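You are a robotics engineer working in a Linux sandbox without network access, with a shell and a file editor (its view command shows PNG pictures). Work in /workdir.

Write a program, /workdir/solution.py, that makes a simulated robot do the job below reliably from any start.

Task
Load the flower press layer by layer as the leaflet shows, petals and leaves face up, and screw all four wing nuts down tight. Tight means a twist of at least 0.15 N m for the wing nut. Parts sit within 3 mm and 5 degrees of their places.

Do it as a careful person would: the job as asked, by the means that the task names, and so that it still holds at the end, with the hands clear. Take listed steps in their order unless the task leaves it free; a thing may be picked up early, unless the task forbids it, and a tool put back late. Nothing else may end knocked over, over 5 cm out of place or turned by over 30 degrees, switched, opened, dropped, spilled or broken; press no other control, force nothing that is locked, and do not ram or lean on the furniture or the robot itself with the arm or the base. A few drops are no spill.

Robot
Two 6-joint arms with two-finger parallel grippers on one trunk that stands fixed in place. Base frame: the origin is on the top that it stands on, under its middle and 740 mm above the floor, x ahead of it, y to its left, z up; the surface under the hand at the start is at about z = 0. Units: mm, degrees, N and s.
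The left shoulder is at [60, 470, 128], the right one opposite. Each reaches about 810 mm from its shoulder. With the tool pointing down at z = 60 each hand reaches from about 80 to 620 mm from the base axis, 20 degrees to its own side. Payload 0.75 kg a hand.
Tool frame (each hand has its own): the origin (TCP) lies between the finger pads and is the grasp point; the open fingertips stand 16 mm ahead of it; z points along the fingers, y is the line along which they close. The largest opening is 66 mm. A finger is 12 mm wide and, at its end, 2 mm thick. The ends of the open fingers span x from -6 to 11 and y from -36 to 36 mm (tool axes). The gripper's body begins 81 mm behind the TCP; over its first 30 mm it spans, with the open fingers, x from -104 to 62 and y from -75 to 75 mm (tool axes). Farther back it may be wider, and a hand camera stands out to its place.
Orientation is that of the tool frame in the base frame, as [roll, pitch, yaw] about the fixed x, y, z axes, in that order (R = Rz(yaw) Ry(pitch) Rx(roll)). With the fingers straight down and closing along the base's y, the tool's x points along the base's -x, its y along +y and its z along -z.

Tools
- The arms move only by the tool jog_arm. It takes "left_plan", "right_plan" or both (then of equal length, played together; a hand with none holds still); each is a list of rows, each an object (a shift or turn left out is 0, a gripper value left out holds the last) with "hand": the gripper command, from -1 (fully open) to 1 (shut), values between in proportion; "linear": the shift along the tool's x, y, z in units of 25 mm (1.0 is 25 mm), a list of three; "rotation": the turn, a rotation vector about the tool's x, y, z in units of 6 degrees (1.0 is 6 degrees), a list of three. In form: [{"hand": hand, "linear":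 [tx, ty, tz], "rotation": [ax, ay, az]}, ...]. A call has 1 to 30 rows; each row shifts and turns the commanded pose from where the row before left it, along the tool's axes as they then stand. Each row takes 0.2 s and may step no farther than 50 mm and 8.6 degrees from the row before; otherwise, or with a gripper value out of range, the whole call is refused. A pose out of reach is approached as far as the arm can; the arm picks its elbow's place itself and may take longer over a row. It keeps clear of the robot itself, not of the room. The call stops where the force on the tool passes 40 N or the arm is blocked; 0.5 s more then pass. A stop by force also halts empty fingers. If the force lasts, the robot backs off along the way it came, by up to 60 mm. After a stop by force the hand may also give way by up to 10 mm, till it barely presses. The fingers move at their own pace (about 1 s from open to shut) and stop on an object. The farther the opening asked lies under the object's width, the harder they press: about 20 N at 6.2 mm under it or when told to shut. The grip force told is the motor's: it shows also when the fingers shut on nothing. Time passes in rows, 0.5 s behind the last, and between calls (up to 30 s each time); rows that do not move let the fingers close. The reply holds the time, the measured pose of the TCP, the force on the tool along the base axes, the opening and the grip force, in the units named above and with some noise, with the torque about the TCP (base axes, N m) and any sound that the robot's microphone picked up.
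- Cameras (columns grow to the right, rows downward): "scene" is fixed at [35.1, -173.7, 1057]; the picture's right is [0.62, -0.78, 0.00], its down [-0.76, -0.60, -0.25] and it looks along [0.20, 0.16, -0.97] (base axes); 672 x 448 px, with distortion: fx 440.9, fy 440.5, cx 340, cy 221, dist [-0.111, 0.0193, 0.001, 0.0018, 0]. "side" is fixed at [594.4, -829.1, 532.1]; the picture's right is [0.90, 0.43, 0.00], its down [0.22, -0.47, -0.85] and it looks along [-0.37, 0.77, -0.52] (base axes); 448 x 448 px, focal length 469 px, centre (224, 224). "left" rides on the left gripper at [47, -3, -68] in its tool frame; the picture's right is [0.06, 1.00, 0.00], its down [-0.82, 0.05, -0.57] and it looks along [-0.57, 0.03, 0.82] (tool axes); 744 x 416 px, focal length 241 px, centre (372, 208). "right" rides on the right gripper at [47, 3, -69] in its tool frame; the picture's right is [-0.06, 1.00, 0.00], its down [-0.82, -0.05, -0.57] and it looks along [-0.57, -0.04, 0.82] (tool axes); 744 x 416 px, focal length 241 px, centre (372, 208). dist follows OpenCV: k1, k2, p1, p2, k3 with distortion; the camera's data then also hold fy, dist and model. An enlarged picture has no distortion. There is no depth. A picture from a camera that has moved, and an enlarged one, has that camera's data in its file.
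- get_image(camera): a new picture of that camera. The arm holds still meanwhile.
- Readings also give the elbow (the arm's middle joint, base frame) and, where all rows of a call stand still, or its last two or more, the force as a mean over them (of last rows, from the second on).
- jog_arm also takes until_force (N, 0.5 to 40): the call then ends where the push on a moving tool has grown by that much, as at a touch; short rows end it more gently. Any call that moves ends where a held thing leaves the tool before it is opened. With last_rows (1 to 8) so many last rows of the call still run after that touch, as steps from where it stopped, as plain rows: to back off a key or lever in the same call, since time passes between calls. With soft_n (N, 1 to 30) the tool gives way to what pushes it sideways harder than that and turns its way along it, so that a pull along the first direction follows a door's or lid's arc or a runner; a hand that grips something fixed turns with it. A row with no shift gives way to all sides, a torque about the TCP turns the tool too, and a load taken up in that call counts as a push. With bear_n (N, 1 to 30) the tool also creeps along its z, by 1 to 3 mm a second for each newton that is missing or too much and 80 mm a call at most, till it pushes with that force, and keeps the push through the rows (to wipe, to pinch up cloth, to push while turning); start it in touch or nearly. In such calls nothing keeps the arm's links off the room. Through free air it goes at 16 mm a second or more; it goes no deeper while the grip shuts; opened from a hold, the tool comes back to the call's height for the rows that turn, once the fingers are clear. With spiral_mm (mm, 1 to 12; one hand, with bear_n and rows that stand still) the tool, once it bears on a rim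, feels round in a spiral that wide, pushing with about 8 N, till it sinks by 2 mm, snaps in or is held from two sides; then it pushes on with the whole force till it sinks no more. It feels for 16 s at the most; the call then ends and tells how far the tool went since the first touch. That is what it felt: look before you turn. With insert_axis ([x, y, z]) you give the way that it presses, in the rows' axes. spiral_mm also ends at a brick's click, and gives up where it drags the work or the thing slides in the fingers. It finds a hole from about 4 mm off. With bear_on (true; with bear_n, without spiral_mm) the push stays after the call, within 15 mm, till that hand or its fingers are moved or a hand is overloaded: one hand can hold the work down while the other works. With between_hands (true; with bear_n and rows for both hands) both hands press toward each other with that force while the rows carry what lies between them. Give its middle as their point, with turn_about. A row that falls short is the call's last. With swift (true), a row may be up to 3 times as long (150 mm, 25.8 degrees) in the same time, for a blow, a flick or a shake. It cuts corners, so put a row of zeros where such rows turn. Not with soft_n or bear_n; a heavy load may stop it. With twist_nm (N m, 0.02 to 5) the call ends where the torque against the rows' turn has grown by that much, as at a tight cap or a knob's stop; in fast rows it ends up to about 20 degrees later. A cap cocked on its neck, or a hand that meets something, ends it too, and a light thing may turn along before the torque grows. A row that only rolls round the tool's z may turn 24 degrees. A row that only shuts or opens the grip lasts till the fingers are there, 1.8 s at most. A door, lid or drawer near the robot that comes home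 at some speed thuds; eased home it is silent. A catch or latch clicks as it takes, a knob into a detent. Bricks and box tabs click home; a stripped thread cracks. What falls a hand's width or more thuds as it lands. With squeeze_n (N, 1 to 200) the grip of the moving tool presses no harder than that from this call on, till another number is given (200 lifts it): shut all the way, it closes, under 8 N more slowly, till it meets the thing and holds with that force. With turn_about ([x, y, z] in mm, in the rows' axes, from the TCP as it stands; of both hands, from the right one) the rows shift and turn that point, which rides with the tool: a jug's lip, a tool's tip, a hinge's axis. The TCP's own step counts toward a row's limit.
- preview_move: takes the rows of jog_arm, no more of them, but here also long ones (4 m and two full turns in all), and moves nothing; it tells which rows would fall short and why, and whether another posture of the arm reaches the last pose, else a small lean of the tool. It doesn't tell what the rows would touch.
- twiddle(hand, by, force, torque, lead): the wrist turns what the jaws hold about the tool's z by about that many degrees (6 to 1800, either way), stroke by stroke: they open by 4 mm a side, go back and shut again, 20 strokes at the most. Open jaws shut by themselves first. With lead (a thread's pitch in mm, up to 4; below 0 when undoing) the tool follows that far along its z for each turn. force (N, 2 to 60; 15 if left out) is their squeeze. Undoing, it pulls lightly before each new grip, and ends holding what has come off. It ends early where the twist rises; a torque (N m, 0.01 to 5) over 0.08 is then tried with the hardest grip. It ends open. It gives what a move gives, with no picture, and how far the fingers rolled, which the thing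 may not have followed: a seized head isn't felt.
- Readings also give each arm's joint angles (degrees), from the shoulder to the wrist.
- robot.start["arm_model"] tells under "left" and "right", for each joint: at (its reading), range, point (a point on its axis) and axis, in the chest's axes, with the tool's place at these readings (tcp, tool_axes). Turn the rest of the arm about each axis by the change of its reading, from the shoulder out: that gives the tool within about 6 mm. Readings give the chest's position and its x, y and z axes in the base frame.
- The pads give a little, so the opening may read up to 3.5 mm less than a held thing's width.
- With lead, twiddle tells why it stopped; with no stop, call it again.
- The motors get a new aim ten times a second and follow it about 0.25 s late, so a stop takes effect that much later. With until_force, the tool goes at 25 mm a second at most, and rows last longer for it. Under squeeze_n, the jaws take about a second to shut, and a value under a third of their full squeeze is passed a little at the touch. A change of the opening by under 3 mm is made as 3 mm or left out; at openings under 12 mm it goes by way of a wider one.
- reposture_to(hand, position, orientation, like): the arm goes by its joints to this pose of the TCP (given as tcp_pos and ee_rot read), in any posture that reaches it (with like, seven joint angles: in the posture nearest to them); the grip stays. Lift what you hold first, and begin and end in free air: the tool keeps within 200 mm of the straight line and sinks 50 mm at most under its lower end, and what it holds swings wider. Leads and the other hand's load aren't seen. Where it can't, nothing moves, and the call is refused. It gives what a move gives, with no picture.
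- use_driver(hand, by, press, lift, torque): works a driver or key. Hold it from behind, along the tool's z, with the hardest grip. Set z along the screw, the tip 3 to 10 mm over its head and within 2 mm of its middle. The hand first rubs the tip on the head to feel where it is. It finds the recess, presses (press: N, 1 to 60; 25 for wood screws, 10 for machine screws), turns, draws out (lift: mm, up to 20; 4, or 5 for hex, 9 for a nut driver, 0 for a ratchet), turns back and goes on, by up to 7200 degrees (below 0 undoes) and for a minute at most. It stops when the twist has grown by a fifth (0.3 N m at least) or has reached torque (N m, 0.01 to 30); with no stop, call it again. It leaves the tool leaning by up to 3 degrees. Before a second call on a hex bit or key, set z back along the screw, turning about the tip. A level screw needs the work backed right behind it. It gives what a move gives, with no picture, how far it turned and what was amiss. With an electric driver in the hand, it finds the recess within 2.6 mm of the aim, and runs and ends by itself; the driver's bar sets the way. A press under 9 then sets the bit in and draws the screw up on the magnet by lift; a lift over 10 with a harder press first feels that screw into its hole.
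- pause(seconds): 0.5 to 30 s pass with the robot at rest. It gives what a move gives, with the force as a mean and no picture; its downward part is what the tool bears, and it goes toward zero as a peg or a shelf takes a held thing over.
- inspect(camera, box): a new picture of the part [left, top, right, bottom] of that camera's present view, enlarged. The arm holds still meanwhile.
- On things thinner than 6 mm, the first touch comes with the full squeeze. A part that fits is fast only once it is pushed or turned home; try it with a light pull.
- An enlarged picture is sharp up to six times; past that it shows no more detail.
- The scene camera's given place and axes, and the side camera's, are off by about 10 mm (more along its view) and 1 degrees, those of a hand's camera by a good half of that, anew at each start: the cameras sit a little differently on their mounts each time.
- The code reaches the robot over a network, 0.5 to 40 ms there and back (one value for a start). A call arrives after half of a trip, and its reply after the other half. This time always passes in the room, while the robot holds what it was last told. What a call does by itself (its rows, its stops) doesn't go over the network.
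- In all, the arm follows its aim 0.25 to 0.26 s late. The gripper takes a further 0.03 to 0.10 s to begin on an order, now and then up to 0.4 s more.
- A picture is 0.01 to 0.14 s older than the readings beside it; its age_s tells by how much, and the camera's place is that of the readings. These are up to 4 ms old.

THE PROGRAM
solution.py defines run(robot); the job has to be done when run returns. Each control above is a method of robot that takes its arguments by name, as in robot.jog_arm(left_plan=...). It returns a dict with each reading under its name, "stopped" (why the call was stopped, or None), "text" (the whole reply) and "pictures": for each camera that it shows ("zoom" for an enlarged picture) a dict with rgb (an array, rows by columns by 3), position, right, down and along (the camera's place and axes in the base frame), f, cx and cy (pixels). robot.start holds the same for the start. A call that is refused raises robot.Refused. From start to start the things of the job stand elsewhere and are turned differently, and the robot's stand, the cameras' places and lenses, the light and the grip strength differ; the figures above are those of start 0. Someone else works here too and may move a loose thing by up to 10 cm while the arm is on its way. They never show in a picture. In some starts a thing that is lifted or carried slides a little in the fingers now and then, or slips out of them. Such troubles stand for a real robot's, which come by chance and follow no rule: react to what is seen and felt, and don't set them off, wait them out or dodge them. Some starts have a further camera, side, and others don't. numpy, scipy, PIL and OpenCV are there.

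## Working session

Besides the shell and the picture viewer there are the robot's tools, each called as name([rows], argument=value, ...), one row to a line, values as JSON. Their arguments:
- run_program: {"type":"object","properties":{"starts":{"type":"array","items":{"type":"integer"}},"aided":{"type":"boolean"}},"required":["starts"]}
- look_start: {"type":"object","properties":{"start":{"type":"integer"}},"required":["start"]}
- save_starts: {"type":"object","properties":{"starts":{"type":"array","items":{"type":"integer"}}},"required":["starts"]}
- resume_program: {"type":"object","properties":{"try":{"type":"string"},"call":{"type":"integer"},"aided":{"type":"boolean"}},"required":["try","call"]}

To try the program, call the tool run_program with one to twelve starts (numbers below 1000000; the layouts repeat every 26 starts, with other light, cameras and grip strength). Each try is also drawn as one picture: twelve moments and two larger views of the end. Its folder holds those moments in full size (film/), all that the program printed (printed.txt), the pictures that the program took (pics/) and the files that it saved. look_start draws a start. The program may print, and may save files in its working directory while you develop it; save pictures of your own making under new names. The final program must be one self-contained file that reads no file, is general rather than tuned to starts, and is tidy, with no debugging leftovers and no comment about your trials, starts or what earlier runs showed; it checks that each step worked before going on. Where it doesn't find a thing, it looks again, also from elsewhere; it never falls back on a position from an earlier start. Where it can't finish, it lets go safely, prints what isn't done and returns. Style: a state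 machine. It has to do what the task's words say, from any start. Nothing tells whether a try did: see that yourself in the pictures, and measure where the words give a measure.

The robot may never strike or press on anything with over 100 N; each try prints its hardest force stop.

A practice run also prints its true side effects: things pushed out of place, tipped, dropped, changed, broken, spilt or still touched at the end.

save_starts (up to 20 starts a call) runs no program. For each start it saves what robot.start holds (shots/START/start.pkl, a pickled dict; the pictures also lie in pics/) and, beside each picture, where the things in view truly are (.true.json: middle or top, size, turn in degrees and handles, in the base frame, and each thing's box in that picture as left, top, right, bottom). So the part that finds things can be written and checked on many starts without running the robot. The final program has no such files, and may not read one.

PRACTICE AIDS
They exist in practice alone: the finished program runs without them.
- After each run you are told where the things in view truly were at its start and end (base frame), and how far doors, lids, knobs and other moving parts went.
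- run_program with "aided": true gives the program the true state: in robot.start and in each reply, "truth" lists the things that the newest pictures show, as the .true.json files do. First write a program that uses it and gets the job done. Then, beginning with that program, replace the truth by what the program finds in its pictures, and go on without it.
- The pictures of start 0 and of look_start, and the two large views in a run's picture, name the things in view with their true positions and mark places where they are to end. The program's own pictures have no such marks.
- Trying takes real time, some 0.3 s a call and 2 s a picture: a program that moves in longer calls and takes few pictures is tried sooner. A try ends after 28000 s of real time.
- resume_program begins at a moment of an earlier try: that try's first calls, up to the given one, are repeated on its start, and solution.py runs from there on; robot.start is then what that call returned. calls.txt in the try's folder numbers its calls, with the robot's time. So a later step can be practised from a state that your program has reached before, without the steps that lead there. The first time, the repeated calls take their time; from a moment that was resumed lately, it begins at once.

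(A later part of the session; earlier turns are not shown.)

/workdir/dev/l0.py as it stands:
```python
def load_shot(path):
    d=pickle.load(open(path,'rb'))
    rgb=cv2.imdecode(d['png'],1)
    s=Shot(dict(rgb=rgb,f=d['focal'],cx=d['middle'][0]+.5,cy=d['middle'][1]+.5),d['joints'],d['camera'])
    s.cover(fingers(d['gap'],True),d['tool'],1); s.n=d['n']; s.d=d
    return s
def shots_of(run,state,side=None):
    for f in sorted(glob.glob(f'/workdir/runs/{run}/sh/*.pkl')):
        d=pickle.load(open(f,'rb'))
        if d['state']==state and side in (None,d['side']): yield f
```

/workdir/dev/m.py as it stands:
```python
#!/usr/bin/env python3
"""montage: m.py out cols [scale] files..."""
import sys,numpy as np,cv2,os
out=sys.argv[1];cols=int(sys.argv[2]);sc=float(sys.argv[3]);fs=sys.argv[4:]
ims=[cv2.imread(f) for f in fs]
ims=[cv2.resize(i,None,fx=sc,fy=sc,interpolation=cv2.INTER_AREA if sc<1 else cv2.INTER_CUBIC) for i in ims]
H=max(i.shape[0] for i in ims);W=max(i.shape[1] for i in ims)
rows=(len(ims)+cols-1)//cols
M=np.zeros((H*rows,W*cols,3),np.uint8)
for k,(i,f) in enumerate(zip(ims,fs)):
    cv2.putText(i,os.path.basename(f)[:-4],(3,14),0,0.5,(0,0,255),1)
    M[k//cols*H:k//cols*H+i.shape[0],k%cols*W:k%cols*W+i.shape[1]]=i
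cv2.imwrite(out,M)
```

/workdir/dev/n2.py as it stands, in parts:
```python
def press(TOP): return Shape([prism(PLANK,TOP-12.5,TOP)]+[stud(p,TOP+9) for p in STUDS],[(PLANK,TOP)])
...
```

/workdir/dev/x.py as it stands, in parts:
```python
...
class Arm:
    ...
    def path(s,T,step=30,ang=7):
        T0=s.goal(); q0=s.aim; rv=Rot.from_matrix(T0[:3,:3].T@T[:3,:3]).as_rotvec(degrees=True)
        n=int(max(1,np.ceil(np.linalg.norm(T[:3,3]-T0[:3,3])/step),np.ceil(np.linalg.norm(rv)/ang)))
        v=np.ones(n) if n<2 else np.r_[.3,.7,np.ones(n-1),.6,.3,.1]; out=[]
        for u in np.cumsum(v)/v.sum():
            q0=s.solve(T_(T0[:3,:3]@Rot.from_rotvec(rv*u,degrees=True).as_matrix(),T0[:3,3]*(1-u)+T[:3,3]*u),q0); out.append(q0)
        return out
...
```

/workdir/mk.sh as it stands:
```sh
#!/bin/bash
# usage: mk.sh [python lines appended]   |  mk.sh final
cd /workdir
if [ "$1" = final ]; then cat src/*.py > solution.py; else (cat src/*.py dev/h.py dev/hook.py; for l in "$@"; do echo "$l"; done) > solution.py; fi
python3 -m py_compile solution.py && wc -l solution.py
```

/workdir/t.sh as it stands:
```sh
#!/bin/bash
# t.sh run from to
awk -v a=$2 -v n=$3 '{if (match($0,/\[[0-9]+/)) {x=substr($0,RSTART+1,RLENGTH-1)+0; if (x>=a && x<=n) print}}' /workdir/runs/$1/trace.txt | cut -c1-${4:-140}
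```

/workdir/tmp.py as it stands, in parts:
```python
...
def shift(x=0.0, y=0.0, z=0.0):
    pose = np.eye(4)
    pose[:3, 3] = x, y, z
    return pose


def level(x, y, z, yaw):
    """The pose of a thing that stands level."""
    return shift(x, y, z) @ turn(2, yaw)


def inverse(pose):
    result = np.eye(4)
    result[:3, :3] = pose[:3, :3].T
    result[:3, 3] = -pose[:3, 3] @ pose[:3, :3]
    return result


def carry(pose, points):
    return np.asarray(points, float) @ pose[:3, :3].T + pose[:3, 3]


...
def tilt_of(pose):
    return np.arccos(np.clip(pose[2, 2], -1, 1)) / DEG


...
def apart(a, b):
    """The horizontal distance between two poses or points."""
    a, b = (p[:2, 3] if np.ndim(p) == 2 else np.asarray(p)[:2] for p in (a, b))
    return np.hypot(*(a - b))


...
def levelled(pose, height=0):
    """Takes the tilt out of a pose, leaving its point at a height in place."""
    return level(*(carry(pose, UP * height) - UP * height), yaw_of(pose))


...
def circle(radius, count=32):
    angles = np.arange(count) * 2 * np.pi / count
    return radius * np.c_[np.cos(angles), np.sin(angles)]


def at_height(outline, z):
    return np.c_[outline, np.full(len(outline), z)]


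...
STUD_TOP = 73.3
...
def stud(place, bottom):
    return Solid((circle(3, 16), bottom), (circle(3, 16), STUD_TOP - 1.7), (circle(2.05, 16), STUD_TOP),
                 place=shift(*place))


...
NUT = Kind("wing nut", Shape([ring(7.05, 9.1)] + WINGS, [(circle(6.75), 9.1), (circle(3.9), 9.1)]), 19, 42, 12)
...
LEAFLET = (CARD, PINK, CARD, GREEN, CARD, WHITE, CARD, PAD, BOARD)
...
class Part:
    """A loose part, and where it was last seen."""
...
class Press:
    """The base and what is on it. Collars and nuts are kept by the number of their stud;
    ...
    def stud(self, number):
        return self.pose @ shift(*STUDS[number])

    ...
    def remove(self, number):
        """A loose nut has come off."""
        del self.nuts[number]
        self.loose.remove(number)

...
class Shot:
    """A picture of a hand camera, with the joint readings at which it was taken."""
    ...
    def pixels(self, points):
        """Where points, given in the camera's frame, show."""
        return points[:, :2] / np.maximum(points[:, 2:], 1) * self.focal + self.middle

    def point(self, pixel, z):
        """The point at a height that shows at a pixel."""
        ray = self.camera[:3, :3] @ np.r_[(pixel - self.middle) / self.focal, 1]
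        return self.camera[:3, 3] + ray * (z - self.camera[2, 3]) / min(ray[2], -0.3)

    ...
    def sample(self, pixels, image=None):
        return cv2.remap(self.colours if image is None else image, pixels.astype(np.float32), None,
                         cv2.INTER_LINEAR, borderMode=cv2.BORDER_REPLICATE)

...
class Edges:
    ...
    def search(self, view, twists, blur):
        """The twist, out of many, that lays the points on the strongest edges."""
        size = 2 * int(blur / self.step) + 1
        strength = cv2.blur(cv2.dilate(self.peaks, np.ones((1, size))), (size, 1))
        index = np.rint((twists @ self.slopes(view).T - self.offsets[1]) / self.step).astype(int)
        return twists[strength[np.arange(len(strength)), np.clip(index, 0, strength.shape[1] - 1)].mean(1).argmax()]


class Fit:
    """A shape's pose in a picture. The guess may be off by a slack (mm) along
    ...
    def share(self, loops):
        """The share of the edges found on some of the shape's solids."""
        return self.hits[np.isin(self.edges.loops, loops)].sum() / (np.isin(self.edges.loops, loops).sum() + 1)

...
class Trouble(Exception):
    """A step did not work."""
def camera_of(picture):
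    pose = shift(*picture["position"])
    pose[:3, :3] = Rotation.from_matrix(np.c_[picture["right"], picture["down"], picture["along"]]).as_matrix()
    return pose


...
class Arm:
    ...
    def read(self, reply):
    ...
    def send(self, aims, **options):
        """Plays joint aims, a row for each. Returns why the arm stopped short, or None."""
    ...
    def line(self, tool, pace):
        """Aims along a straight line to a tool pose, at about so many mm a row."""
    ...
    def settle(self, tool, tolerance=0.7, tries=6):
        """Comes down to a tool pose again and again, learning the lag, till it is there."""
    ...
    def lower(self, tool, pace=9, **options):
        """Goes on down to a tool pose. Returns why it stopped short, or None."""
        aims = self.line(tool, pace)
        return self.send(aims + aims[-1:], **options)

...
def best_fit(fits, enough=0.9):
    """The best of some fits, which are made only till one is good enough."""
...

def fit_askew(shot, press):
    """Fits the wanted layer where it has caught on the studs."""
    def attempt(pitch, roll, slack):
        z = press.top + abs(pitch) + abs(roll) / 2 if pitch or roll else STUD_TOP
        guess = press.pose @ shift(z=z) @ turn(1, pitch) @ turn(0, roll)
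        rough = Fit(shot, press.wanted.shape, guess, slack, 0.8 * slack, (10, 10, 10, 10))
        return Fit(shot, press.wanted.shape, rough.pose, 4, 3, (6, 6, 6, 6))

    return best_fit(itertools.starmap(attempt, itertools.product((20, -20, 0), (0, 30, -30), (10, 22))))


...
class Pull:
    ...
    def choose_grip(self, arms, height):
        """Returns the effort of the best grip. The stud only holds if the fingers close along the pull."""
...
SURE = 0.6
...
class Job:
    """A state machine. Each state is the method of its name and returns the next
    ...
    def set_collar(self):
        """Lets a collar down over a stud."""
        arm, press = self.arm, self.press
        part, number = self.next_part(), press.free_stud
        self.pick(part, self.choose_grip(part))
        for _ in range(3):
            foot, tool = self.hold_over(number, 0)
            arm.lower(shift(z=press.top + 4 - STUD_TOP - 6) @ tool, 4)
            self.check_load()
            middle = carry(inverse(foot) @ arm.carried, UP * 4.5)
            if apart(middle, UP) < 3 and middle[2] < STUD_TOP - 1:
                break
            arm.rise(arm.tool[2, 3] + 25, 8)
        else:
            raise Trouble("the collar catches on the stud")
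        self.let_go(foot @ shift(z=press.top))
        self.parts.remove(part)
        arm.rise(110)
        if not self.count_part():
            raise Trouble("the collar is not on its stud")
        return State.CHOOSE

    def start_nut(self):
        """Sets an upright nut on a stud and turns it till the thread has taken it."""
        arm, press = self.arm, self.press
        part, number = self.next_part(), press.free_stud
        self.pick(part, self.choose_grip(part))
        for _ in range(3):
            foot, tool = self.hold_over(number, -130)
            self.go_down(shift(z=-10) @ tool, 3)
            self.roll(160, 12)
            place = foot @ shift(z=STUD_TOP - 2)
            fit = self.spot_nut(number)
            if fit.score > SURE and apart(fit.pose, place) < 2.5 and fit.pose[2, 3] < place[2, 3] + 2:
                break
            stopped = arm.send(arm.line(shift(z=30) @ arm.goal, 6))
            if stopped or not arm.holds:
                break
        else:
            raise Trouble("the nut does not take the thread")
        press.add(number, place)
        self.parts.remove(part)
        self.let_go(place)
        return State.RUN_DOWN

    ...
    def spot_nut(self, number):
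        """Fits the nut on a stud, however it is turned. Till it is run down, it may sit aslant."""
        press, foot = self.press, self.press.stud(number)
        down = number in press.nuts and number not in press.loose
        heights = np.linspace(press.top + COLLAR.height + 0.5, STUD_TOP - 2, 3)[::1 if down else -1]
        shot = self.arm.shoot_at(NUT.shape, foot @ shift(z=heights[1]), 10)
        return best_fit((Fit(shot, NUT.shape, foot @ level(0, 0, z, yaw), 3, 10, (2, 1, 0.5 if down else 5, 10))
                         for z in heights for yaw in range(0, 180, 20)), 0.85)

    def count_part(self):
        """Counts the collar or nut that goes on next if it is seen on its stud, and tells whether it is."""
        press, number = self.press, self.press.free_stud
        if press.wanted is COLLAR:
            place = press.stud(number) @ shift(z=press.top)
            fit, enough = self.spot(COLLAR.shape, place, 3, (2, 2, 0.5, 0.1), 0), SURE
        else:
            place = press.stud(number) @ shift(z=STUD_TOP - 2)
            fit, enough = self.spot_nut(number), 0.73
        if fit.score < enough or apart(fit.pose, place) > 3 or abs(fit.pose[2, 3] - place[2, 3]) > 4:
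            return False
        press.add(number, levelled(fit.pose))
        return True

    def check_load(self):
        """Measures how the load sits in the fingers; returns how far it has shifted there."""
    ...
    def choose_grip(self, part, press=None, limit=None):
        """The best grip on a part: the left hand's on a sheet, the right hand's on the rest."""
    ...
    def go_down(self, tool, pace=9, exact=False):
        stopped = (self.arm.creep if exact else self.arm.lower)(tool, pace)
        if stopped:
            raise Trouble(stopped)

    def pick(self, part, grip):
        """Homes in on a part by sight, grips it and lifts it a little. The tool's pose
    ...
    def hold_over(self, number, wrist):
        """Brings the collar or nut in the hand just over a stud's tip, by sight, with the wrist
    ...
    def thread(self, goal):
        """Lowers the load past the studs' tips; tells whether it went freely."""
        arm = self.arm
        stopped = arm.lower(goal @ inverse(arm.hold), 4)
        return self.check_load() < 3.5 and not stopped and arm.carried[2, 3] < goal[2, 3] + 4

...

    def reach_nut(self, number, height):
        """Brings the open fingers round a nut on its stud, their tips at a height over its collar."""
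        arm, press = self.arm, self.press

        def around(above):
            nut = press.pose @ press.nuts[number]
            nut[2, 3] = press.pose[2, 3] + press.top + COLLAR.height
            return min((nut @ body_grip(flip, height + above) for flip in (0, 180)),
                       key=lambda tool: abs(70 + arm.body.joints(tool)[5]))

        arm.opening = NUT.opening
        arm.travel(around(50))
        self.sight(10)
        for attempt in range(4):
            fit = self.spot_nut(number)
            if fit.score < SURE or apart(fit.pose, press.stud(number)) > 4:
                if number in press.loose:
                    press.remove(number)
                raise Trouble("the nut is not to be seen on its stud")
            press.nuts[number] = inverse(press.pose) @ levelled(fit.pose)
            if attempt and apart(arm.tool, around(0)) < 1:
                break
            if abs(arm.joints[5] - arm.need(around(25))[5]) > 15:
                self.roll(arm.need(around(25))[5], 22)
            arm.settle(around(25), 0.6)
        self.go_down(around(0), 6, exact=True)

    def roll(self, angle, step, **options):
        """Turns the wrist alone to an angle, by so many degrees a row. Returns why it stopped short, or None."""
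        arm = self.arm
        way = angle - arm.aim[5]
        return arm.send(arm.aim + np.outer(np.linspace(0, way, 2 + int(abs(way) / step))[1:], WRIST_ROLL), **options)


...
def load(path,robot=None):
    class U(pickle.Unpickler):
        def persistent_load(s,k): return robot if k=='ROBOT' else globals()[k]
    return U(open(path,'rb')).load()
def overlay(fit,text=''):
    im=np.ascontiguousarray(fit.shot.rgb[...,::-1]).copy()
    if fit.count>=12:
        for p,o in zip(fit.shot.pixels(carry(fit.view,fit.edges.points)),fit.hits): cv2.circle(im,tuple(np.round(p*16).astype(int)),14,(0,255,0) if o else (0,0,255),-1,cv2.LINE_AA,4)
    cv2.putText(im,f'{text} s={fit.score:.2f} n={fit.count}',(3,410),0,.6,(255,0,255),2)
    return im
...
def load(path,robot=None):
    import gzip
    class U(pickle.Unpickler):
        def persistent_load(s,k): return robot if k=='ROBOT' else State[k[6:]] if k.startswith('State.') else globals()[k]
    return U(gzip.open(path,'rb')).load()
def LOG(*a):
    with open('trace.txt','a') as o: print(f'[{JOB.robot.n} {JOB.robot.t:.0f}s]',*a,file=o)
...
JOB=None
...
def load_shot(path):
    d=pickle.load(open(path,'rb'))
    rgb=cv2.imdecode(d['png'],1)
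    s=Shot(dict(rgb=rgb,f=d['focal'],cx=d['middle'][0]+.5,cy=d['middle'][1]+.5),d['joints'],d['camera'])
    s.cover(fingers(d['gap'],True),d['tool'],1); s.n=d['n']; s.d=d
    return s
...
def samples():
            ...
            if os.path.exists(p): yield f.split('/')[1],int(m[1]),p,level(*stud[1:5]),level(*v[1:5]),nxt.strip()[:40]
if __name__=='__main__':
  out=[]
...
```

```bash
cd /workdir; cat > dev/q3.py <<'EOF'
import re,glob,numpy as np,ast
np.set_printoptions(precision=1,suppress=True,linewidth=200)
allp=[];diffs=[]
for f in sorted(glob.glob('runs/05[1-9]*/trace.txt')):
    log={}
    for l in open(f.replace('trace','log')):
        m=re.match(r'(\d+) jog_arm ([\d.]+) right (\d+) (\{.*?\}) (\[.*?\]) (\[.*?\]) (\[.*?\]) (\[.*?\]) ([\d.-]+)',l)
        if m: log[int(m[1])]=(ast.literal_eval(m[5]),ast.literal_eval(m[7]),int(m[3]))
    T=open(f).read()
    rows=[]
    for m in re.finditer(r'== START_NUT.*?\[(\d+)\] check_load.*?\[(\d+) \d+s\] == RUN_DOWN',T,re.S):
        a,b=int(m[1]),int(m[2])
        if a-1 in log and b+1 in log and b-a<40: rows.append((log[a-1][1][2],log[b+1][1][2]))
    if rows:
        r=np.array(rows); allp+=rows
        print(f.split('/')[1],r[:,0],r[:,1])
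a=np.array(allp); print(len(a)); print(np.percentile(np.c_[a,a[:,1]-a[:,0]],[0,1,5,50,95,99,100],axis=0))
EOF
python3 dev/q3.py | tail -48
cat > dev/q4.py <<'EOF'
def window(s,fit):
    pts=at_height(np.mgrid[-4:4.1:.25,-4:4.1:.25].reshape(2,-1).T,0)
    eye=inverse(fit.view)[:3,3]
    top=pts+(eye-pts)*9.1/eye[2]
    ok=(np.hypot(*pts[:,:2].T)<3.6)&(np.hypot(*top[:,:2].T)<3.6)
    c=s.sample(s.pixels(carry(fit.view,pts[ok]))[None])[0] if ok.sum() else np.zeros((1,3))
    face=s.sample(s.pixels(carry(fit.view,at_height(circle(5.5),9.1)))[None])[0]
    y=(c-np.median(face,0))@[0,1,-1]
    return ok.sum(),np.median(y),np.median(c[:,1]),np.median(c@[0,1,-1])
out=[]
for run_,n,p,foot,nut,nxt in samples():
    s=load_shot(p); g=Fit(s,NUT.shape,nut,1,3,(2,1,5,10)); w=window(s,g); out.append(w)
    if w[1]>0.2 or w[3]>0.25: print(run_,n,np.array(w),nxt)
print(np.percentile(out,[0,1,5,25,50,75,95,99,100],axis=0))
EOF
./mk.sh; sed "s/^if __name__=='__main__':/if 0:/" dev/q2.py | cat solution.py dev/l0.py - dev/q4.py > tmp.py; cp /tmp/final_081.py solution.py; python3 tmp.py
```

```text
051_start0 [-6.1 -6.  -6.7 -6.7] [-5.1 -4.9 -5.9 -5.3]
051_start1 [-6.2 -5.7 -6.2 -7.4] [-4.1 -4.2 -5.  -5.5]
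051_start11 [-5.7 -5.1] [-5.2 -4.6]
051_start12 [-5.7 -6.7 -5.8] [-4.5 -5.5 -5.4]
051_start15 [-6.3 -6.6 -5.9 -7.1] [-4.8 -5.3 -5.4 -6. ]
051_start22 [-6.5 -6.2 -6.2 -6.6] [-5.3 -6.2 -5.8 -5.8]
051_start25 [-6.2 -5.6 -5.  -5.3] [-4.8 -4.7 -5.2 -4.2]
051_start3 [-6.  -6.7 -7.  -5.4] [-4.8 -5.1 -5.3 -4.5]
051_start4 [-7.  -6.9 -6.6] [-6.3 -6.4 -6.7]
051_start9 [-7.7 -4.7 -6.4 -5.6] [-6.  -5.3 -5.  -5.2]
055_start12 [-6.7 -6.8] [-6.4 -5.3]
055_start13 [-5.7 -5.9 -5.9 -5.9] [-5.1 -5.2 -5.3 -5.1]
055_start14 [-6.8 -5.  -6.4 -6.1] [-4.8 -5.1 -4.9 -4.8]
055_start16 [-6.8 -6.3 -6.4] [-5.5 -5.2 -4.8]
055_start17 [-6.2 -5.5 -6.4 -5.4] [-4.8 -5.1 -4.9 -5.1]
055_start18 [-6.5 -5.9 -6.8 -6.2] [-5.2 -5.7 -4.8 -5.3]
055_start19 [-5.9 -6.8 -6.9] [-4.6 -4.3 -5.4]
055_start20 [-4.9 -5.6 -5.9] [-5.5 -5.1 -4.6]
055_start21 [-6.1 -6.4 -5.8] [-5.9 -4.9 -5.7]
055_start24 [-6.1 -6.4 -6.6 -6.5] [-6.  -5.  -4.8 -6. ]
055_start4 [-5.9] [-5.2]
055_start8 [-5.8 -5.8 -6.1 -7.1] [-5.2 -5.6 -5.1 -5.2]
057_start4 [-5.8 -6.7 -6.6] [-3.5 -5.2 -5.4]
058_start12 [-5.  -7.4] [-5.1 -4.8]
059_start208 [-7.3 -5.6 -5.4 -6.3] [-5.8 -5.7 -5.4 -5.3]
059_start209 [-6.2 -6.8 -6.6] [-4.  -4.1 -4.3]
059_start211 [-6.2 -5.8 -6.3 -5.9] [-4.8 -5.1 -4.6 -4.3]
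059_start212 [-8.2 -6.3 -6.5 -7.3] [-5.6 -5.4 -5.6 -5.1]
059_start214 [-6.6 -6.6] [-5.6 -4.6]
059_start215 [-6.2 -6.5 -6.4 -6.7] [-5.3 -5.7 -5.8 -5.6]
059_start218 [-6.1 -6.7 -7.2 -6.9] [-4.8 -5.6 -5.8 -5.9]
059_start219 [-5.4 -6.2 -6.1 -5.9] [-4.9 -3.7 -4.6 -4.2]
059_start220 [-5.9 -5.8 -5.4 -6.3] [-5.7 -4.9 -6.2 -4.3]
059_start224 [-6.7 -6.1 -6.  -6.1] [-5.8 -5.7 -5.1 -5. ]
059_start227 [-6.4 -5.8 -7.1 -7.3] [-5.2 -4.3 -3.9 -5.4]
121
[[-8.2 -6.7 -0.8]
 [-7.6 -6.4 -0.6]
 [-7.3 -6.  -0.1]
 [-6.2 -5.2  1.1]
 [-5.3 -4.2  2.3]
 [-4.9 -3.7  2.7]
 [-4.7 -3.5  3.2]]
2444 solution.py
046_start7 890 [178.     0.79   5.26   0.88] [895] check_load wing_nut s=0.51 n=124 (
046_start7 907 [115.     0.65   5.02   0.7 ] [908 1484s] == RUN_DOWN right L9 C4 N3 (
051_start1 938 [78.    0.81  4.92  0.94] [939 1512s] == RUN_DOWN right L9 C4 N2 (
055_start12 873 [182.     0.13   3.84   0.45] [874 1331s] == RUN_DOWN right L9 C4 N1 (
055_start19 808 [129.     0.24   3.94   0.4 ] [810 1333s] == RUN_DOWN right L9 C4 N1 (
055_start8 1133 [55.    0.25  4.12  0.41] [1134 1880s] == RUN_DOWN right L9 C4 N3 
059_start209 820 [73.    0.17  4.02  0.36] [821 1285s] == RUN_DOWN right L9 C4 N1 (
[[  0.    -0.44   0.     0.  ]
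 [  1.24  -0.19   2.19   0.03]
 [ 20.4   -0.06   3.77   0.06]
 [ 50.5   -0.03   3.94   0.1 ]
 [ 77.    -0.01   4.09   0.11]
 [109.5    0.01   4.19   0.15]
 [174.6    0.04   4.4    0.18]
 [190.9    0.71   4.96   0.77]
 [194.     0.81   5.26   0.94]]
```

```bash
cd /workdir; ./t.sh 051_start1 925 1010 | cut -c1-150; ls runs/051_start1/ov | sed -n '/^09[3-5]/p' | tr '\n' ' '; O=runs/051_start1/ov; python3 dev/m.py v/a.jpg 3 0.8 v/q/051_start1_938.jpg $O/0938_wing_nut.jpg $(ls $O/09[45]*wing_nut.jpg | head -2) v/q/055_start8_1133.jpg v/q/059_start224_761.jpg
```

```text
    [925] check_load wing_nut s=0.92 n=184 (196.4 -12.8 123.1 y-153.4 t0.9) 
    [926] sight press s=0.97 n=250 (241.7 -61.9 -0.1 y-23.5 t0.2) 
    [928] sight press s=0.93 n=242 (241.5 -62.3 0.2 y-23.5 t0.3) 
    [929] spot_stud stud s=0.62 n=31 (197.1 -11.1 0.2 y-23.5 t0.0) 
    [930] check_load wing_nut s=0.89 n=183 (196.9 -11.2 107.1 y-153.6 t0.6) 
    [938] start_nut wing_nut s=0.98 n=265 (195.9 -11.0 72.0 y119.4 t1.9) 
[939 1512s] == RUN_DOWN right L9 C4 N2 (241.8 -62.3 0.2 y-23.5 t0.0)
    [943] sight press s=0.95 n=129 (242.0 -61.2 0.5 y-24.0 t0.2) 
    [944] reach_nut wing_nut s=0.97 n=269 (196.0 -10.8 71.3 y119.4 t0.1) 
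    [949] reach_nut wing_nut s=0.97 n=310 (195.8 -10.9 71.2 y119.4 t1.4) 
[952 1538s]    creep 3 calls, miss [0.29 1.11 0.37]
[988 1620s] == FETCH_PART right L9 C4 N2 (241.8 -61.3 0.5 y-24.0 t0.0)
    [993] pick wing_nut s=0.95 n=189 (343.0 -322.2 9.1 y-96.9 t92.7) 
    [997] pick wing_nut s=0.95 n=235 (343.1 -322.2 9.2 y-96.9 t93.1) 
[1001 1646s]    creep 4 calls, miss [ 1.22 -0.67  1.  ]
    [1005] check_load wing_nut s=0.93 n=172 (339.0 -327.8 22.1 y-97.7 t93.6) 
    [1009] check_load wing_nut s=0.98 n=233 (340.9 -317.6 33.8 y-170.5 t24.3) 
0930_wing_nut.jpg 0938_wing_nut.jpg 0943_press.jpg 0944_wing_nut.jpg 0949_wing_nut.jpg 
```

View /workdir/v/a.jpg

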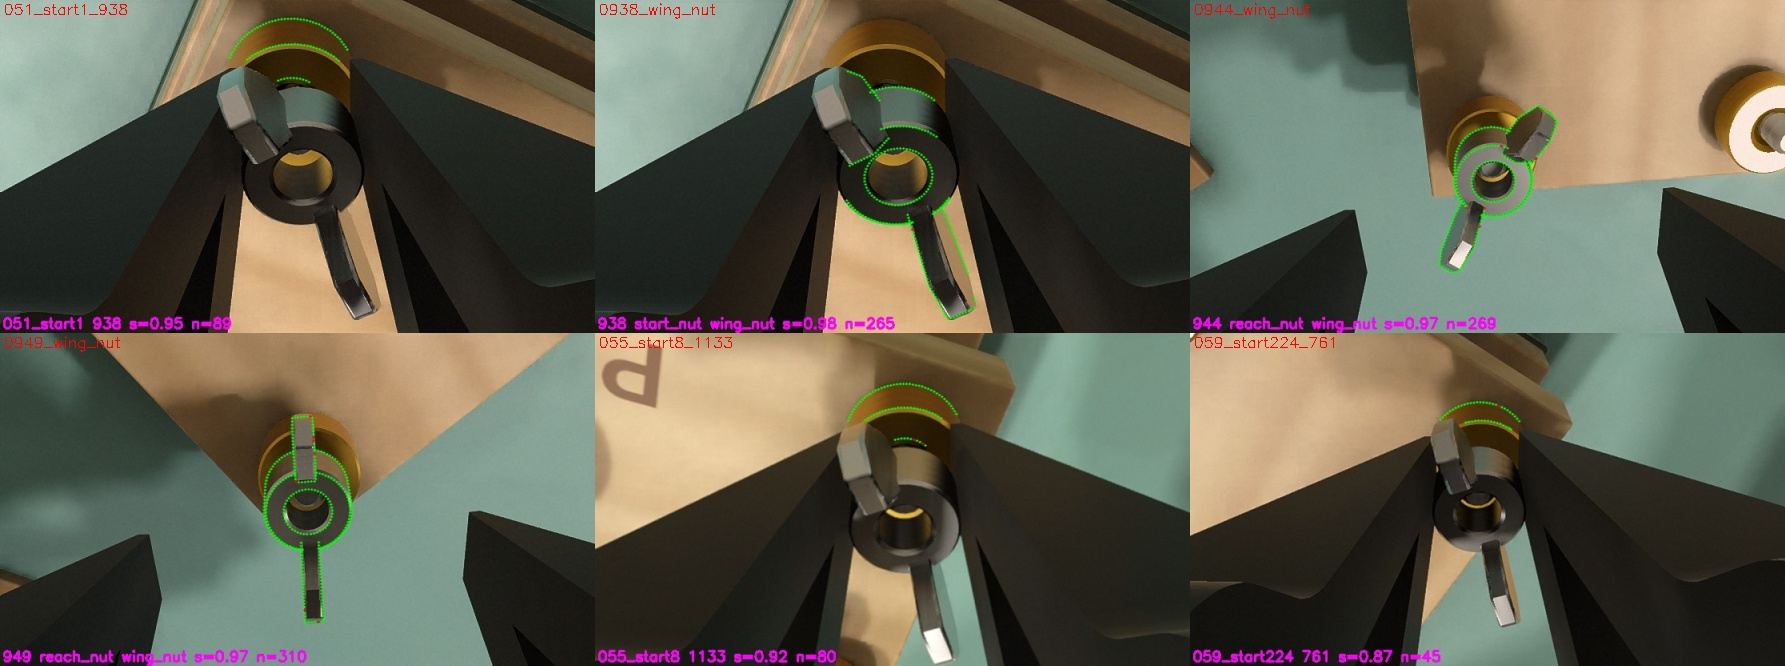

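```bash
cd /workdir; cat > dev/q5.py <<'EOF'
import re,random
TOP=Press(LEAFLET).top
def samples():
  for f in sorted(glob.glob('runs/04[5-9]*/trace.txt')+glob.glob('runs/0[567]*/trace.txt')):
    L=open(f).read().split('\n'); press=None; state=''; k=0
    for i,l in enumerate(L):
        m=re.search(r'== (\w+)',l)
        if m: state=m[1]; k=0
        m=re.search(r'\[(\d+)\] (\w+) (\w+) s=([\d.]+) n=\d+ \(([-\d.]+) ([-\d.]+) ([-\d.]+) y([-\d.]+) t([-\d.]+)\)',l)
        if not m: continue
        v=list(map(float,m.groups()[3:]))
        p=os.path.dirname(f)+'/sh/%04d.pkl'%int(m[1])
        if m[2]=='sight' and os.path.exists(p): press=(p,level(*v[1:5]))
        if press and os.path.exists(p) and ((m[2]=='reach_nut' and state=='RUN_DOWN') or m[2]=='count_part'):
            k+=1
            yield f.split('/')[1],int(m[1]),p,press,np.array(v[1:4]),(m[3] if m[2]=='count_part' else 'nut%d'%min(k,2))+(' CS' if state=='CHECK_STUD' else ''),v[0]
def spot_nut(s,foot):
    heights=np.linspace(TOP+9.5,STUD_TOP-2,3)[::-1]
    return best_fit((Fit(s,NUT.shape,foot@level(0,0,z,yaw),3,10,(2,1,15,10)) for z in heights for yaw in range(0,180,20)),0.85)
def spot_nut2(s,foot):
    f=spot_nut(s,foot)
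    if f.score<0.85:
        def att(z,yaw):
            g=Fit(s,NUT.shape,foot@level(0,0,z,yaw),4,10,(3,2,15,10))
            return Fit(s,NUT.shape,g.pose,1.5,5,(3,2,15,10))
        f=max(f,best_fit((att(z,yaw) for z in (STUD_TOP,) for yaw in range(0,180,20)),0.85),key=lambda f:f.score)
    return f
from collections import defaultdict
S=list(samples()); random.seed(1); by=defaultdict(list)
for x in S: by[x[5]].append(x)
for kind,xs in by.items():
    if kind=='collar': xs=random.sample(xs,50)
    out=[]
    for run_,n,p,(pp,pose),at,_,sc in xs:
        P=Press(LEAFLET); P.collars={0,1,2,3}
        pose=levelled(Fit(load_shot(pp),P.shape,pose,0,0,(3,2,.7,3)).pose,STUD_TOP)
        P.pose=pose; foot=min((P.stud(k) for k in range(4)),key=lambda f:apart(f,at))
        s=load_shot(p); f=spot_nut2(s,foot); o=inverse(foot)@f.pose
        r=[sc,f.score,f.share([1,2]) if f.score else 0,np.hypot(*o[:2,3]),o[2,3],tilt_of(o)]; out.append(r)
        odd=(r[1]<0.75 or r[3]>1.8 or r[5]>4) if kind.startswith('nut') else r[1]>0.6 or r[2]>0.45
        if odd: print('  ',kind,run_,n,np.array(r)); cv2.imwrite(f'v/q/r_{run_}_{n}.jpg',overlay(f,f'{run_} {n}'))
    print(kind,len(out)); print(np.percentile(out,[0,5,50,95,100],axis=0))
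EOF
./mk.sh; cat solution.py dev/l0.py dev/q5.py > tmp.py; cp /tmp/final_081.py solution.py; time python3 tmp.py
```

```text
2444 solution.py
   nut1 045_start1 944 [ 0.82  0.86  0.95  1.57 70.01  4.24]
   nut1 046_start7 913 [ 0.6   0.95  0.96  3.08 72.39  8.33]
   nut1 046_start7 940 [ 0.64  0.93  0.9   3.25 71.8   8.09]
   nut1 046_start7 975 [ 0.65  0.93  0.89  2.84 72.67  8.64]
   nut1 046_start7 1003 [ 0.55  0.93  0.86  3.   72.15  8.59]
   nut1 046_start7 1032 [ 0.62  0.92  0.87  2.94 72.06  8.8 ]
   nut1 055_start16 1289 [ 0.44  0.53  0.39  5.11 80.33 16.4 ]
nut1 160
[[ 0.44  0.53  0.39  0.06 68.34  0.07]
 [ 0.82  0.86  0.81  0.24 69.6   0.2 ]
 [ 0.92  0.92  0.93  0.76 70.4   0.54]
 [ 0.97  0.97  0.98  1.38 71.22  1.91]
 [ 0.99  0.99  0.99  5.11 80.33 16.4 ]]
   nut2 046_start7 947 [ 0.61  0.93  0.86  2.85 72.74  8.64]
   nut2 046_start7 1036 [ 0.73  0.94  0.93  3.07 72.81  8.57]
nut2 172
[[ 0.61  0.85  0.7   0.12 67.41  0.2 ]
 [ 0.86  0.86  0.81  0.31 69.58  0.44]
 [ 0.91  0.92  0.91  0.83 70.29  1.24]
 [ 0.96  0.96  0.96  1.43 71.13  2.12]
 [ 0.99  0.99  0.99  3.07 72.81  8.64]]
   collar 051_start12 821 [ 0.94  0.65  0.57  9.5  73.27 20.6 ]
   collar 048_start7 605 [ 0.91  0.62  0.42  9.37 76.08 12.95]
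   collar 055_start13 651 [ 0.92  0.58  0.56  5.86 66.03 11.15]
   collar 051_start11 867 [ 0.96  0.8   0.75  7.02 72.8  23.  ]
   collar 059_start214 879 [ 0.96  0.76  0.67  5.89 68.27  8.36]
   collar 059_start211 566 [ 0.93  0.59  0.49  6.47 68.69 14.97]
   collar 059_start212 696 [ 0.94  0.65  0.21  6.42 77.89  2.66]
   collar 055_start24 763 [ 0.94  0.84  0.78  9.22 73.42 18.44]
   collar 051_start4 648 [ 0.92  0.56  0.46  3.16 68.19  3.52]
   collar 051_start1 685 [ 0.94  0.67  0.5   5.61 68.44 10.68]
   collar 059_start214 803 [ 0.95  0.77  0.67  5.71 65.78 10.22]
   collar 048_start23 657 [ 0.93  0.59  0.46  4.94 70.74  7.57]
   collar 055_start4 589 [ 0.95  0.67  0.49  8.85 73.81 17.36]
   collar 059_start208 780 [ 0.93  0.61  0.59  6.43 68.54 10.64]
   collar 048_start12 672 [ 0.91  0.65  0.62  7.54 72.27 19.16]
   collar 059_start209 733 [ 0.96  0.79  0.75  5.9  68.42 12.01]
   collar 051_start1 748 [ 0.94  0.59  0.53  4.16 65.64 12.39]
   collar 055_start18 562 [ 0.93  0.67  0.5   8.36 73.05  8.31]
   collar 059_start219 612 [ 0.95  0.72  0.66  7.81 72.23 10.78]
   collar 059_start224 590 [ 0.93  0.57  0.47  4.43 65.62 12.48]
   collar 059_start209 659 [ 0.96  0.87  0.82  8.2  72.45 19.8 ]
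   collar 051_start3 552 [ 0.93  0.72  0.53 11.31 77.29 17.61]
   collar 055_start20 715 [ 0.93  0.64  0.5   5.22 71.31 20.38]
   collar 051_start11 687 [ 0.95  0.72  0.6   6.56 71.07 13.48]
   collar 051_start4 708 [ 0.95  0.6   0.54  4.4  65.5   9.82]
   collar 048_start2 629 [ 0.92  0.59  0.47  6.51 68.51 13.29]
   collar 051_start11 722 [ 0.93  0.81  0.7   8.74 74.28 20.05]
   collar 059_start220 807 [ 0.94  0.76  0.62  3.36 65.62  2.2 ]
   collar 055_start13 588 [ 0.94  0.62  0.52  7.24 69.04 12.44]
   collar 051_start11 834 [ 0.93  0.74  0.52  6.72 73.4   6.05]
   collar 051_start25 689 [ 0.92  0.62  0.4   9.78 73.9  18.88]
   collar 059_start208 752 [ 0.92  0.59  0.46  3.83 65.77  1.2 ]
   collar 055_start19 691 [ 0.95  0.68  0.49 10.9  76.02 16.19]
   collar 059_start218 763 [ 0.94  0.54  0.46  6.19 68.9  14.79]
   collar 059_start209 695 [ 0.94  0.74  0.6   4.51 65.73  9.92]
   collar 051_start15 614 [ 0.93  0.64  0.55  5.33 68.76  5.56]
   collar 048_start12 812 [ 0.92  0.62  0.44  8.36 73.79 19.39]
collar 50
[[ 0.89  0.42  0.13  3.01 64.92  1.2 ]
 [ 0.91  0.48  0.26  3.25 65.45  2.82]
 [ 0.93  0.62  0.49  6.42 68.97 12.46]
 [ 0.96  0.81  0.75  9.78 76.05 20.99]
 [ 0.96  0.87  0.82 11.31 77.89 25.16]]
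   collar CS 048_start12 722 [ 0.12  0.3   0.6   3.79 73.47  8.69]
   collar CS 051_start12 649 [ 0.12  0.3   0.47  2.44 71.   10.42]
collar CS 14
[[ 0.11  0.22  0.08  1.61 65.7   1.84]
 [ 0.12  0.24  0.1   2.15 65.77  1.97]
 [ 0.18  0.29  0.26  4.73 71.42  5.48]
 [ 0.28  0.44  0.51  7.34 73.6  19.21]
 [ 0.33  0.45  0.6   7.55 73.83 20.45]]
   wing_nut CS 051_start11 934 [ 0.64  0.68  0.47  2.44 66.56  7.73]
   wing_nut CS 051_start12 1029 [ 0.6   0.66  0.49  4.47 75.59 12.5 ]
   wing_nut CS 051_start3 1057 [ 0.58  0.6   0.36  8.37 75.77 17.78]
   wing_nut CS 051_start4 1196 [ 0.66  0.71  0.51  3.51 69.15  8.47]
   wing_nut CS 055_start12 1071 [ 0.6   0.68  0.51  2.16 65.31  3.67]
   wing_nut CS 055_start16 1182 [ 0.59  0.65  0.42  4.26 77.68 13.64]
   wing_nut CS 055_start16 1286 [ 0.69  0.76  0.56  2.12 69.18  2.76]
   wing_nut CS 055_start16 1317 [ 0.5   0.66  0.38  4.59 77.17 14.4 ]
   wing_nut CS 055_start19 1257 [ 0.61  0.67  0.45  8.14 76.46 17.53]
   wing_nut CS 055_start20 1062 [ 0.92  0.91  0.88  0.85 71.05  1.33]
   wing_nut CS 055_start21 881 [ 0.93  0.94  0.89  0.77 70.3   0.16]
   wing_nut CS 055_start24 983 [ 0.58  0.64  0.53  4.44 73.08 11.87]
   wing_nut CS 055_start4 854 [ 0.57  0.58  0.54  3.49 65.58  6.7 ]
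   wing_nut CS 059_start214 1191 [ 0.65  0.67  0.5   7.51 71.51 16.2 ]
   wing_nut CS 059_start214 1233 [ 0.79  0.8   0.7   2.71 65.86  3.03]
   wing_nut CS 059_start214 1278 [ 0.59  0.59  0.56  2.92 68.09  4.24]
   wing_nut CS 059_start214 1403 [ 0.89  0.91  0.91  0.71 70.02  0.23]
   wing_nut CS 059_start214 1556 [ 0.91  0.9   0.87  0.17 70.73  0.7 ]
wing_nut CS 63
[[ 0.29  0.39  0.06  0.17 65.31  0.16]
 [ 0.32  0.44  0.13  0.98 66.07  1.47]
 [ 0.46  0.54  0.29  4.65 76.46 10.03]
 [ 0.88  0.89  0.85  9.54 79.31 17.47]
 [ 0.93  0.94  0.91 10.41 80.56 17.86]]
real	3m47.055s
user	7m15.216s
sys	0m12.174s
```

```bash
cd /workdir; cat > /tmp/ed.py <<'EOF'
import sys; sys.path.insert(0,'dev'); from sub import *
sub('h_job.py','''        self.pick(part, self.choose_grip(part))
        for _ in range(3):
            foot, tool = self.hold_over(number, -130)
            self.go_down(shift(z=-10) @ tool, 3)
            self.roll(160, 12)
            place = foot @ shift(z=STUD_TOP - 2)
            fit = self.spot_nut(number)
            if fit.score > SURE and apart(fit.pose, place) < 2.5 and fit.pose[2, 3] < place[2, 3] + 2:
                break
            stopped = arm.send(arm.line(shift(z=30) @ arm.goal, 6))
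            if stopped or not arm.holds:
                break
''','''        self.pick(part, self.choose_grip(part))
        friction = arm.force[2]
        for _ in range(3):
            foot, tool = self.hold_over(number, -130)
            self.go_down(shift(z=-10) @ tool, 3)
            self.roll(160, 12)
            place = foot @ shift(z=STUD_TOP - 2)
            fit = self.spot_nut(number)
            in_place = fit.score > SURE and apart(fit.pose, place) < 2.5 and fit.pose[2, 3] < place[2, 3] + 2
            if (in_place and not shows_collar(fit)) or self.is_fast(friction):
                break
''')
sub('h_job.py','''        """Fits the nut on a stud, however it is turned. Till it is run down, it may sit aslant."""
''','''        """Fits the nut on a stud, however it is turned. Till it is run down, it may sit aslant or perch on the tip."""
''')
sub('h_job.py','''        return best_fit((Fit(shot, NUT.shape, foot @ level(0, 0, z, yaw), 3, 10, (2, 1, 0.5 if down else 5, 10))
                         for z in heights for yaw in range(0, 180, 20)), 0.85)
''','''        fit = best_fit((Fit(shot, NUT.shape, foot @ level(0, 0, z, yaw), 3, 10, (2, 1, 0.5 if down else 5, 10))
                        for z in heights for yaw in range(0, 180, 20)), 0.85)
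        if fit.score > 0.85 or down:
            return fit
        doubt = (3, 2, 15, 10)
        rough = (Fit(shot, NUT.shape, foot @ level(0, 0, STUD_TOP, yaw), 4, 10, doubt) for yaw in range(0, 180, 20))
        perched = best_fit((Fit(shot, NUT.shape, guess.pose, 1.5, 5, doubt) for guess in rough), 0.85)
        return perched if perches(perched, foot) else fit
''')
sub('h_job.py','''        """Counts the collar or nut that goes on next if it is seen on its stud, and tells whether it is."""
''','''        """Counts the collar or nut that goes on next if it is seen on its stud, and tells whether it is.
        A nut that only perches there is the part to be taken next."""
''')
sub('h_job.py','''            place = press.stud(number) @ shift(z=STUD_TOP - 2)
            fit, enough = self.spot_nut(number), 0.73
''','''            place = press.stud(number) @ shift(z=STUD_TOP - 2)
            fit, enough = self.spot_nut(number), 0.73
            if perches(fit, press.stud(number)):
                self.parts.append(Part(NUT, fit.pose))
                self.lost_at = fit.pose[:2, 3]
                return False
''')
sub('h_job.py','''            fit = self.spot_nut(number)
            if fit.score < SURE or apart(fit.pose, press.stud(number)) > 4:
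                if number in press.loose:
                    press.remove(number)
                raise Trouble("the nut is not to be seen on its stud")
''','''            fit, foot, loose = self.spot_nut(number), press.stud(number), number in press.loose
            if fit.score < SURE or apart(fit.pose, foot) > 4 or (loose and perches(fit, foot)):
                if loose:
                    press.remove(number)
                raise Trouble("the nut is not to be seen on its thread")
''')
sub('h_job.py','''    def reach_nut(self, number, height):
''','''    def is_fast(self, friction):
        """Pulls lightly at the nut in the fingers and tells whether the thread holds it: it then stays
        behind, or the press's weight adds to the force that the arm's friction gives in rising."""
        arm, low = self.arm, self.arm.goal
        for height in (20, 30, 40):
            if arm.send(arm.line(shift(z=height) @ low, 6)) or not arm.holds:
                return True
            if arm.force[2] < friction - 2.5:
                arm.lower(low, 4)
                return True
        return False

    def reach_nut(self, number, height):
''')
sub('f_find.py','''def fit_askew(shot, press):
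''','''def perches(fit, foot):
    """Whether a nut is seen to rest on the tip of a stud, beside the thread."""
    return fit.score > 0.85 and 2.2 < apart(fit.pose, foot) < 5 and (fit.pose - foot)[2, 3] > STUD_TOP - 3


def shows_collar(fit):
    """Whether brass shows through a nut's hole, as it does till the stud is in it."""
    hole, face = (np.median(fit.shot.sample(fit.shot.pixels(carry(fit.view, points))[None])[0] @ [0, 1, -1])
                  for points in (at_height(circle(0.6), 4), at_height(circle(5.5), 9.1)))
    return hole > face + 0.35


def fit_askew(shot, press):
''')
EOF
python3 /tmp/ed.py; cat > dev/q6.py <<'EOF'
def val(fit):
    hole, face = (np.median(fit.shot.sample(fit.shot.pixels(carry(fit.view, points))[None])[0] @ [0, 1, -1])
                  for points in (at_height(circle(0.6), 4), at_height(circle(5.5), 9.1)))
    return hole-face
out=[]
for run_,n,p,foot,nut,nxt in samples():
    s=load_shot(p); g=Fit(s,NUT.shape,nut,1,3,(2,1,5,10)); w=val(g); out.append(w)
    if w>0.15: print(run_,n,'%.2f'%w,nxt)
print(np.percentile(out,[0,1,5,25,50,75,95,99,100],axis=0))
import json
def pic(run,n):
    f=f'/workdir/runs/{run}/pics/{n:03d}_zoom'; j=json.load(open(f+'.json')); j['rgb']=cv2.imread(f+'.png')[...,::-1].copy()
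    return Shot(j,None,camera_of(j))
for n,px in ((1200,(362,232)),(1297,(316,225))):
    s=pic('081_start316',n)
    g=max((Fit(s,NUT.shape,shift(*s.point(np.array(px),z))@level(0,0,-9.1,yaw),2,10,(2,2,8,10)) for z in (76,80,84) for yaw in range(0,180,20)),key=lambda f:f.score)
    print(n,g.score,val(g))
EOF
./mk.sh; sed "s/^if __name__=='__main__':/if 0:/" dev/q2.py | cat solution.py dev/l0.py - dev/q6.py > tmp.py; cp /tmp/final_081.py solution.py; python3 tmp.py; sed -n 1,148p src/a_geometry.py | grep -n "def apart" -A8
```

```text
2478 solution.py
046_start7 890 0.82 [895] check_load wing_nut s=0.51 n=124 (
046_start7 907 0.38 [908 1484s] == RUN_DOWN right L9 C4 N3 (
051_start1 938 0.27 [939 1512s] == RUN_DOWN right L9 C4 N2 (
055_start12 873 0.41 [874 1331s] == RUN_DOWN right L9 C4 N1 (
055_start19 808 0.30 [810 1333s] == RUN_DOWN right L9 C4 N1 (
059_start209 820 0.24 [821 1285s] == RUN_DOWN right L9 C4 N1 (
[-0.06 -0.05 -0.04 -0.02 -0.01  0.01  0.04  0.39  0.82]
1200 0.9605744545568682 0.8418371677398682
1297 0.9185464613624276 0.002086043357849121
80:def apart(a, b):
81-    """The horizontal distance between two poses or points."""
82-    a, b = (p[:2, 3] if np.ndim(p) == 2 else np.asarray(p)[:2] for p in (a, b))
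83-    return np.hypot(*(a - b))
84-
85-
86-def bearing(vector):
87-    return np.arctan2(vector[1], vector[0]) / DEG
88-
```

```bash
cd /workdir; sed -i 's/return hole > face + 0.35/return hole > face + 0.25/' src/f_find.py; cat > dev/x4.py <<'EOF'
PLAN={}
def _install_misses():
    hold_over=Job.hold_over; is_fast=Job.is_fast; sc=shows_collar
    def h(s,number,wrist):
        foot,tool=hold_over(s,number,wrist)
        s.mode=None
        if s.press.wanted is NUT and PLAN.get(number):
            x,y,s.mode=PLAN[number].pop(0)
            LOG('PRACTICE',x,y,s.mode)
            if x or y: tool=tool@shift(x,y); s.arm.settle(tool,0.45)
        return foot,tool
    def f(s,friction):
        if s.mode=='letgo': return True
        r=is_fast(s,friction); LOG('is_fast',r,friction,s.arm.force[2],s.arm.gap); return r
    def c(fit):
        r=sc(fit); LOG('shows_collar',r); return r or JOB.mode=='doubt'
    Job.hold_over=h; Job.is_fast=f; globals()['shows_collar']=c
_install_misses()
EOF
./mk.sh "$(cat dev/x4.py)" 'PLAN.update({0:[(0,3.0,None),(0,0,"doubt")],1:[(0,2.8,"letgo")],2:[(3,0,None),(0,0,"doubt")],3:[(-2.8,0,"letgo")]})' 'STOP_AT=lambda j: j.state is State.TIGHTEN or j.setbacks>3' 'RESUME="/workdir/runs/059_start215/st/0810_START_NUT.pkl"' 'FIX=lambda j: setattr(j,"press_searched",True)'
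```

```text
2500 solution.py
```

resume_program(try="059_start215", call=810)

```text
start 215: the program ran to its end; ended at 1953 s after 415 calls; force stops 0; side effects: none; picture: runs/082_start215/film.png
truly, at the start (base frame, mm): press base middle [127.0, -61.0, 37.0], turned 102.0 degrees; press card middle [252.0, 125.0, 18.0], turned 2.0 degrees; blotter middle [422.0, 225.0, 17.0], turned 2.0 degrees; press card middle [246.0, 215.0, 18.0], turned 4.0 degrees; blotter middle [411.0, 405.0, 17.0], turned 5.0 degrees; press card middle [240.0, 304.0, 18.0], turned 5.0 degrees; blotter middle [427.0, 136.0, 17.0], turned 5.0 degrees; press card middle [235.0, 394.0, 18.0], turned 2.0 degrees; press pad middle [416.0, 315.0, 19.0], turned 4.0 degrees; top board middle [435.0, -305.0, 19.0], turned -127.0 degrees; collar middle [270.0, -387.0, 5.0], turned 34.0 degrees; collar middle [265.0, -440.0, 5.0], turned -133.0 degrees; collar middle [305.0, -120.0, 5.0], turned 145.0 degrees; collar middle [455.0, -117.0, 5.0], turned 174.0 degrees; wing nut middle [151.0, -217.0, 7.0], turned 41.0 degrees; wing nut middle [233.0, -246.0, 7.0], turned 21.0 degrees
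truly, at the end (base frame, mm): press base middle [196.0, -64.0, 37.0], turned 56.0 degrees; press card middle [197.0, -65.0, 24.0], turned 54.0 degrees; blotter middle [195.0, -65.0, 26.0], turned 56.0 degrees; press card middle [195.0, -65.0, 28.0], turned 55.0 degrees; blotter middle [195.0, -65.0, 31.0], turned 55.0 degrees; press card middle [196.0, -66.0, 33.0], turned 56.0 degrees; blotter middle [196.0, -66.0, 36.0], turned -124.0 degrees; press card middle [195.0, -66.0, 38.0], turned 55.0 degrees; press pad middle [197.0, -65.0, 42.0], turned 57.0 degrees; top board middle [196.0, -65.0, 64.0], turned 57.0 degrees; collar middle [185.0, -132.0, 61.0], turned 110.0 degrees; collar middle [207.0, 2.0, 61.0], turned -45.0 degrees; collar middle [138.0, -101.0, 61.0], turned -124.0 degrees; collar middle [253.0, -29.0, 61.0], turned -110.0 degrees; wing nut middle [138.0, -100.0, 76.0], turned 112.0 degrees; wing nut middle [254.0, -29.0, 76.0], turned -79.0 degrees
[957] START_NUT: the wing nut hangs aslant in the fingers
stop at TIGHTEN 1225 1952.7
calls 1225 time 1952.7
```

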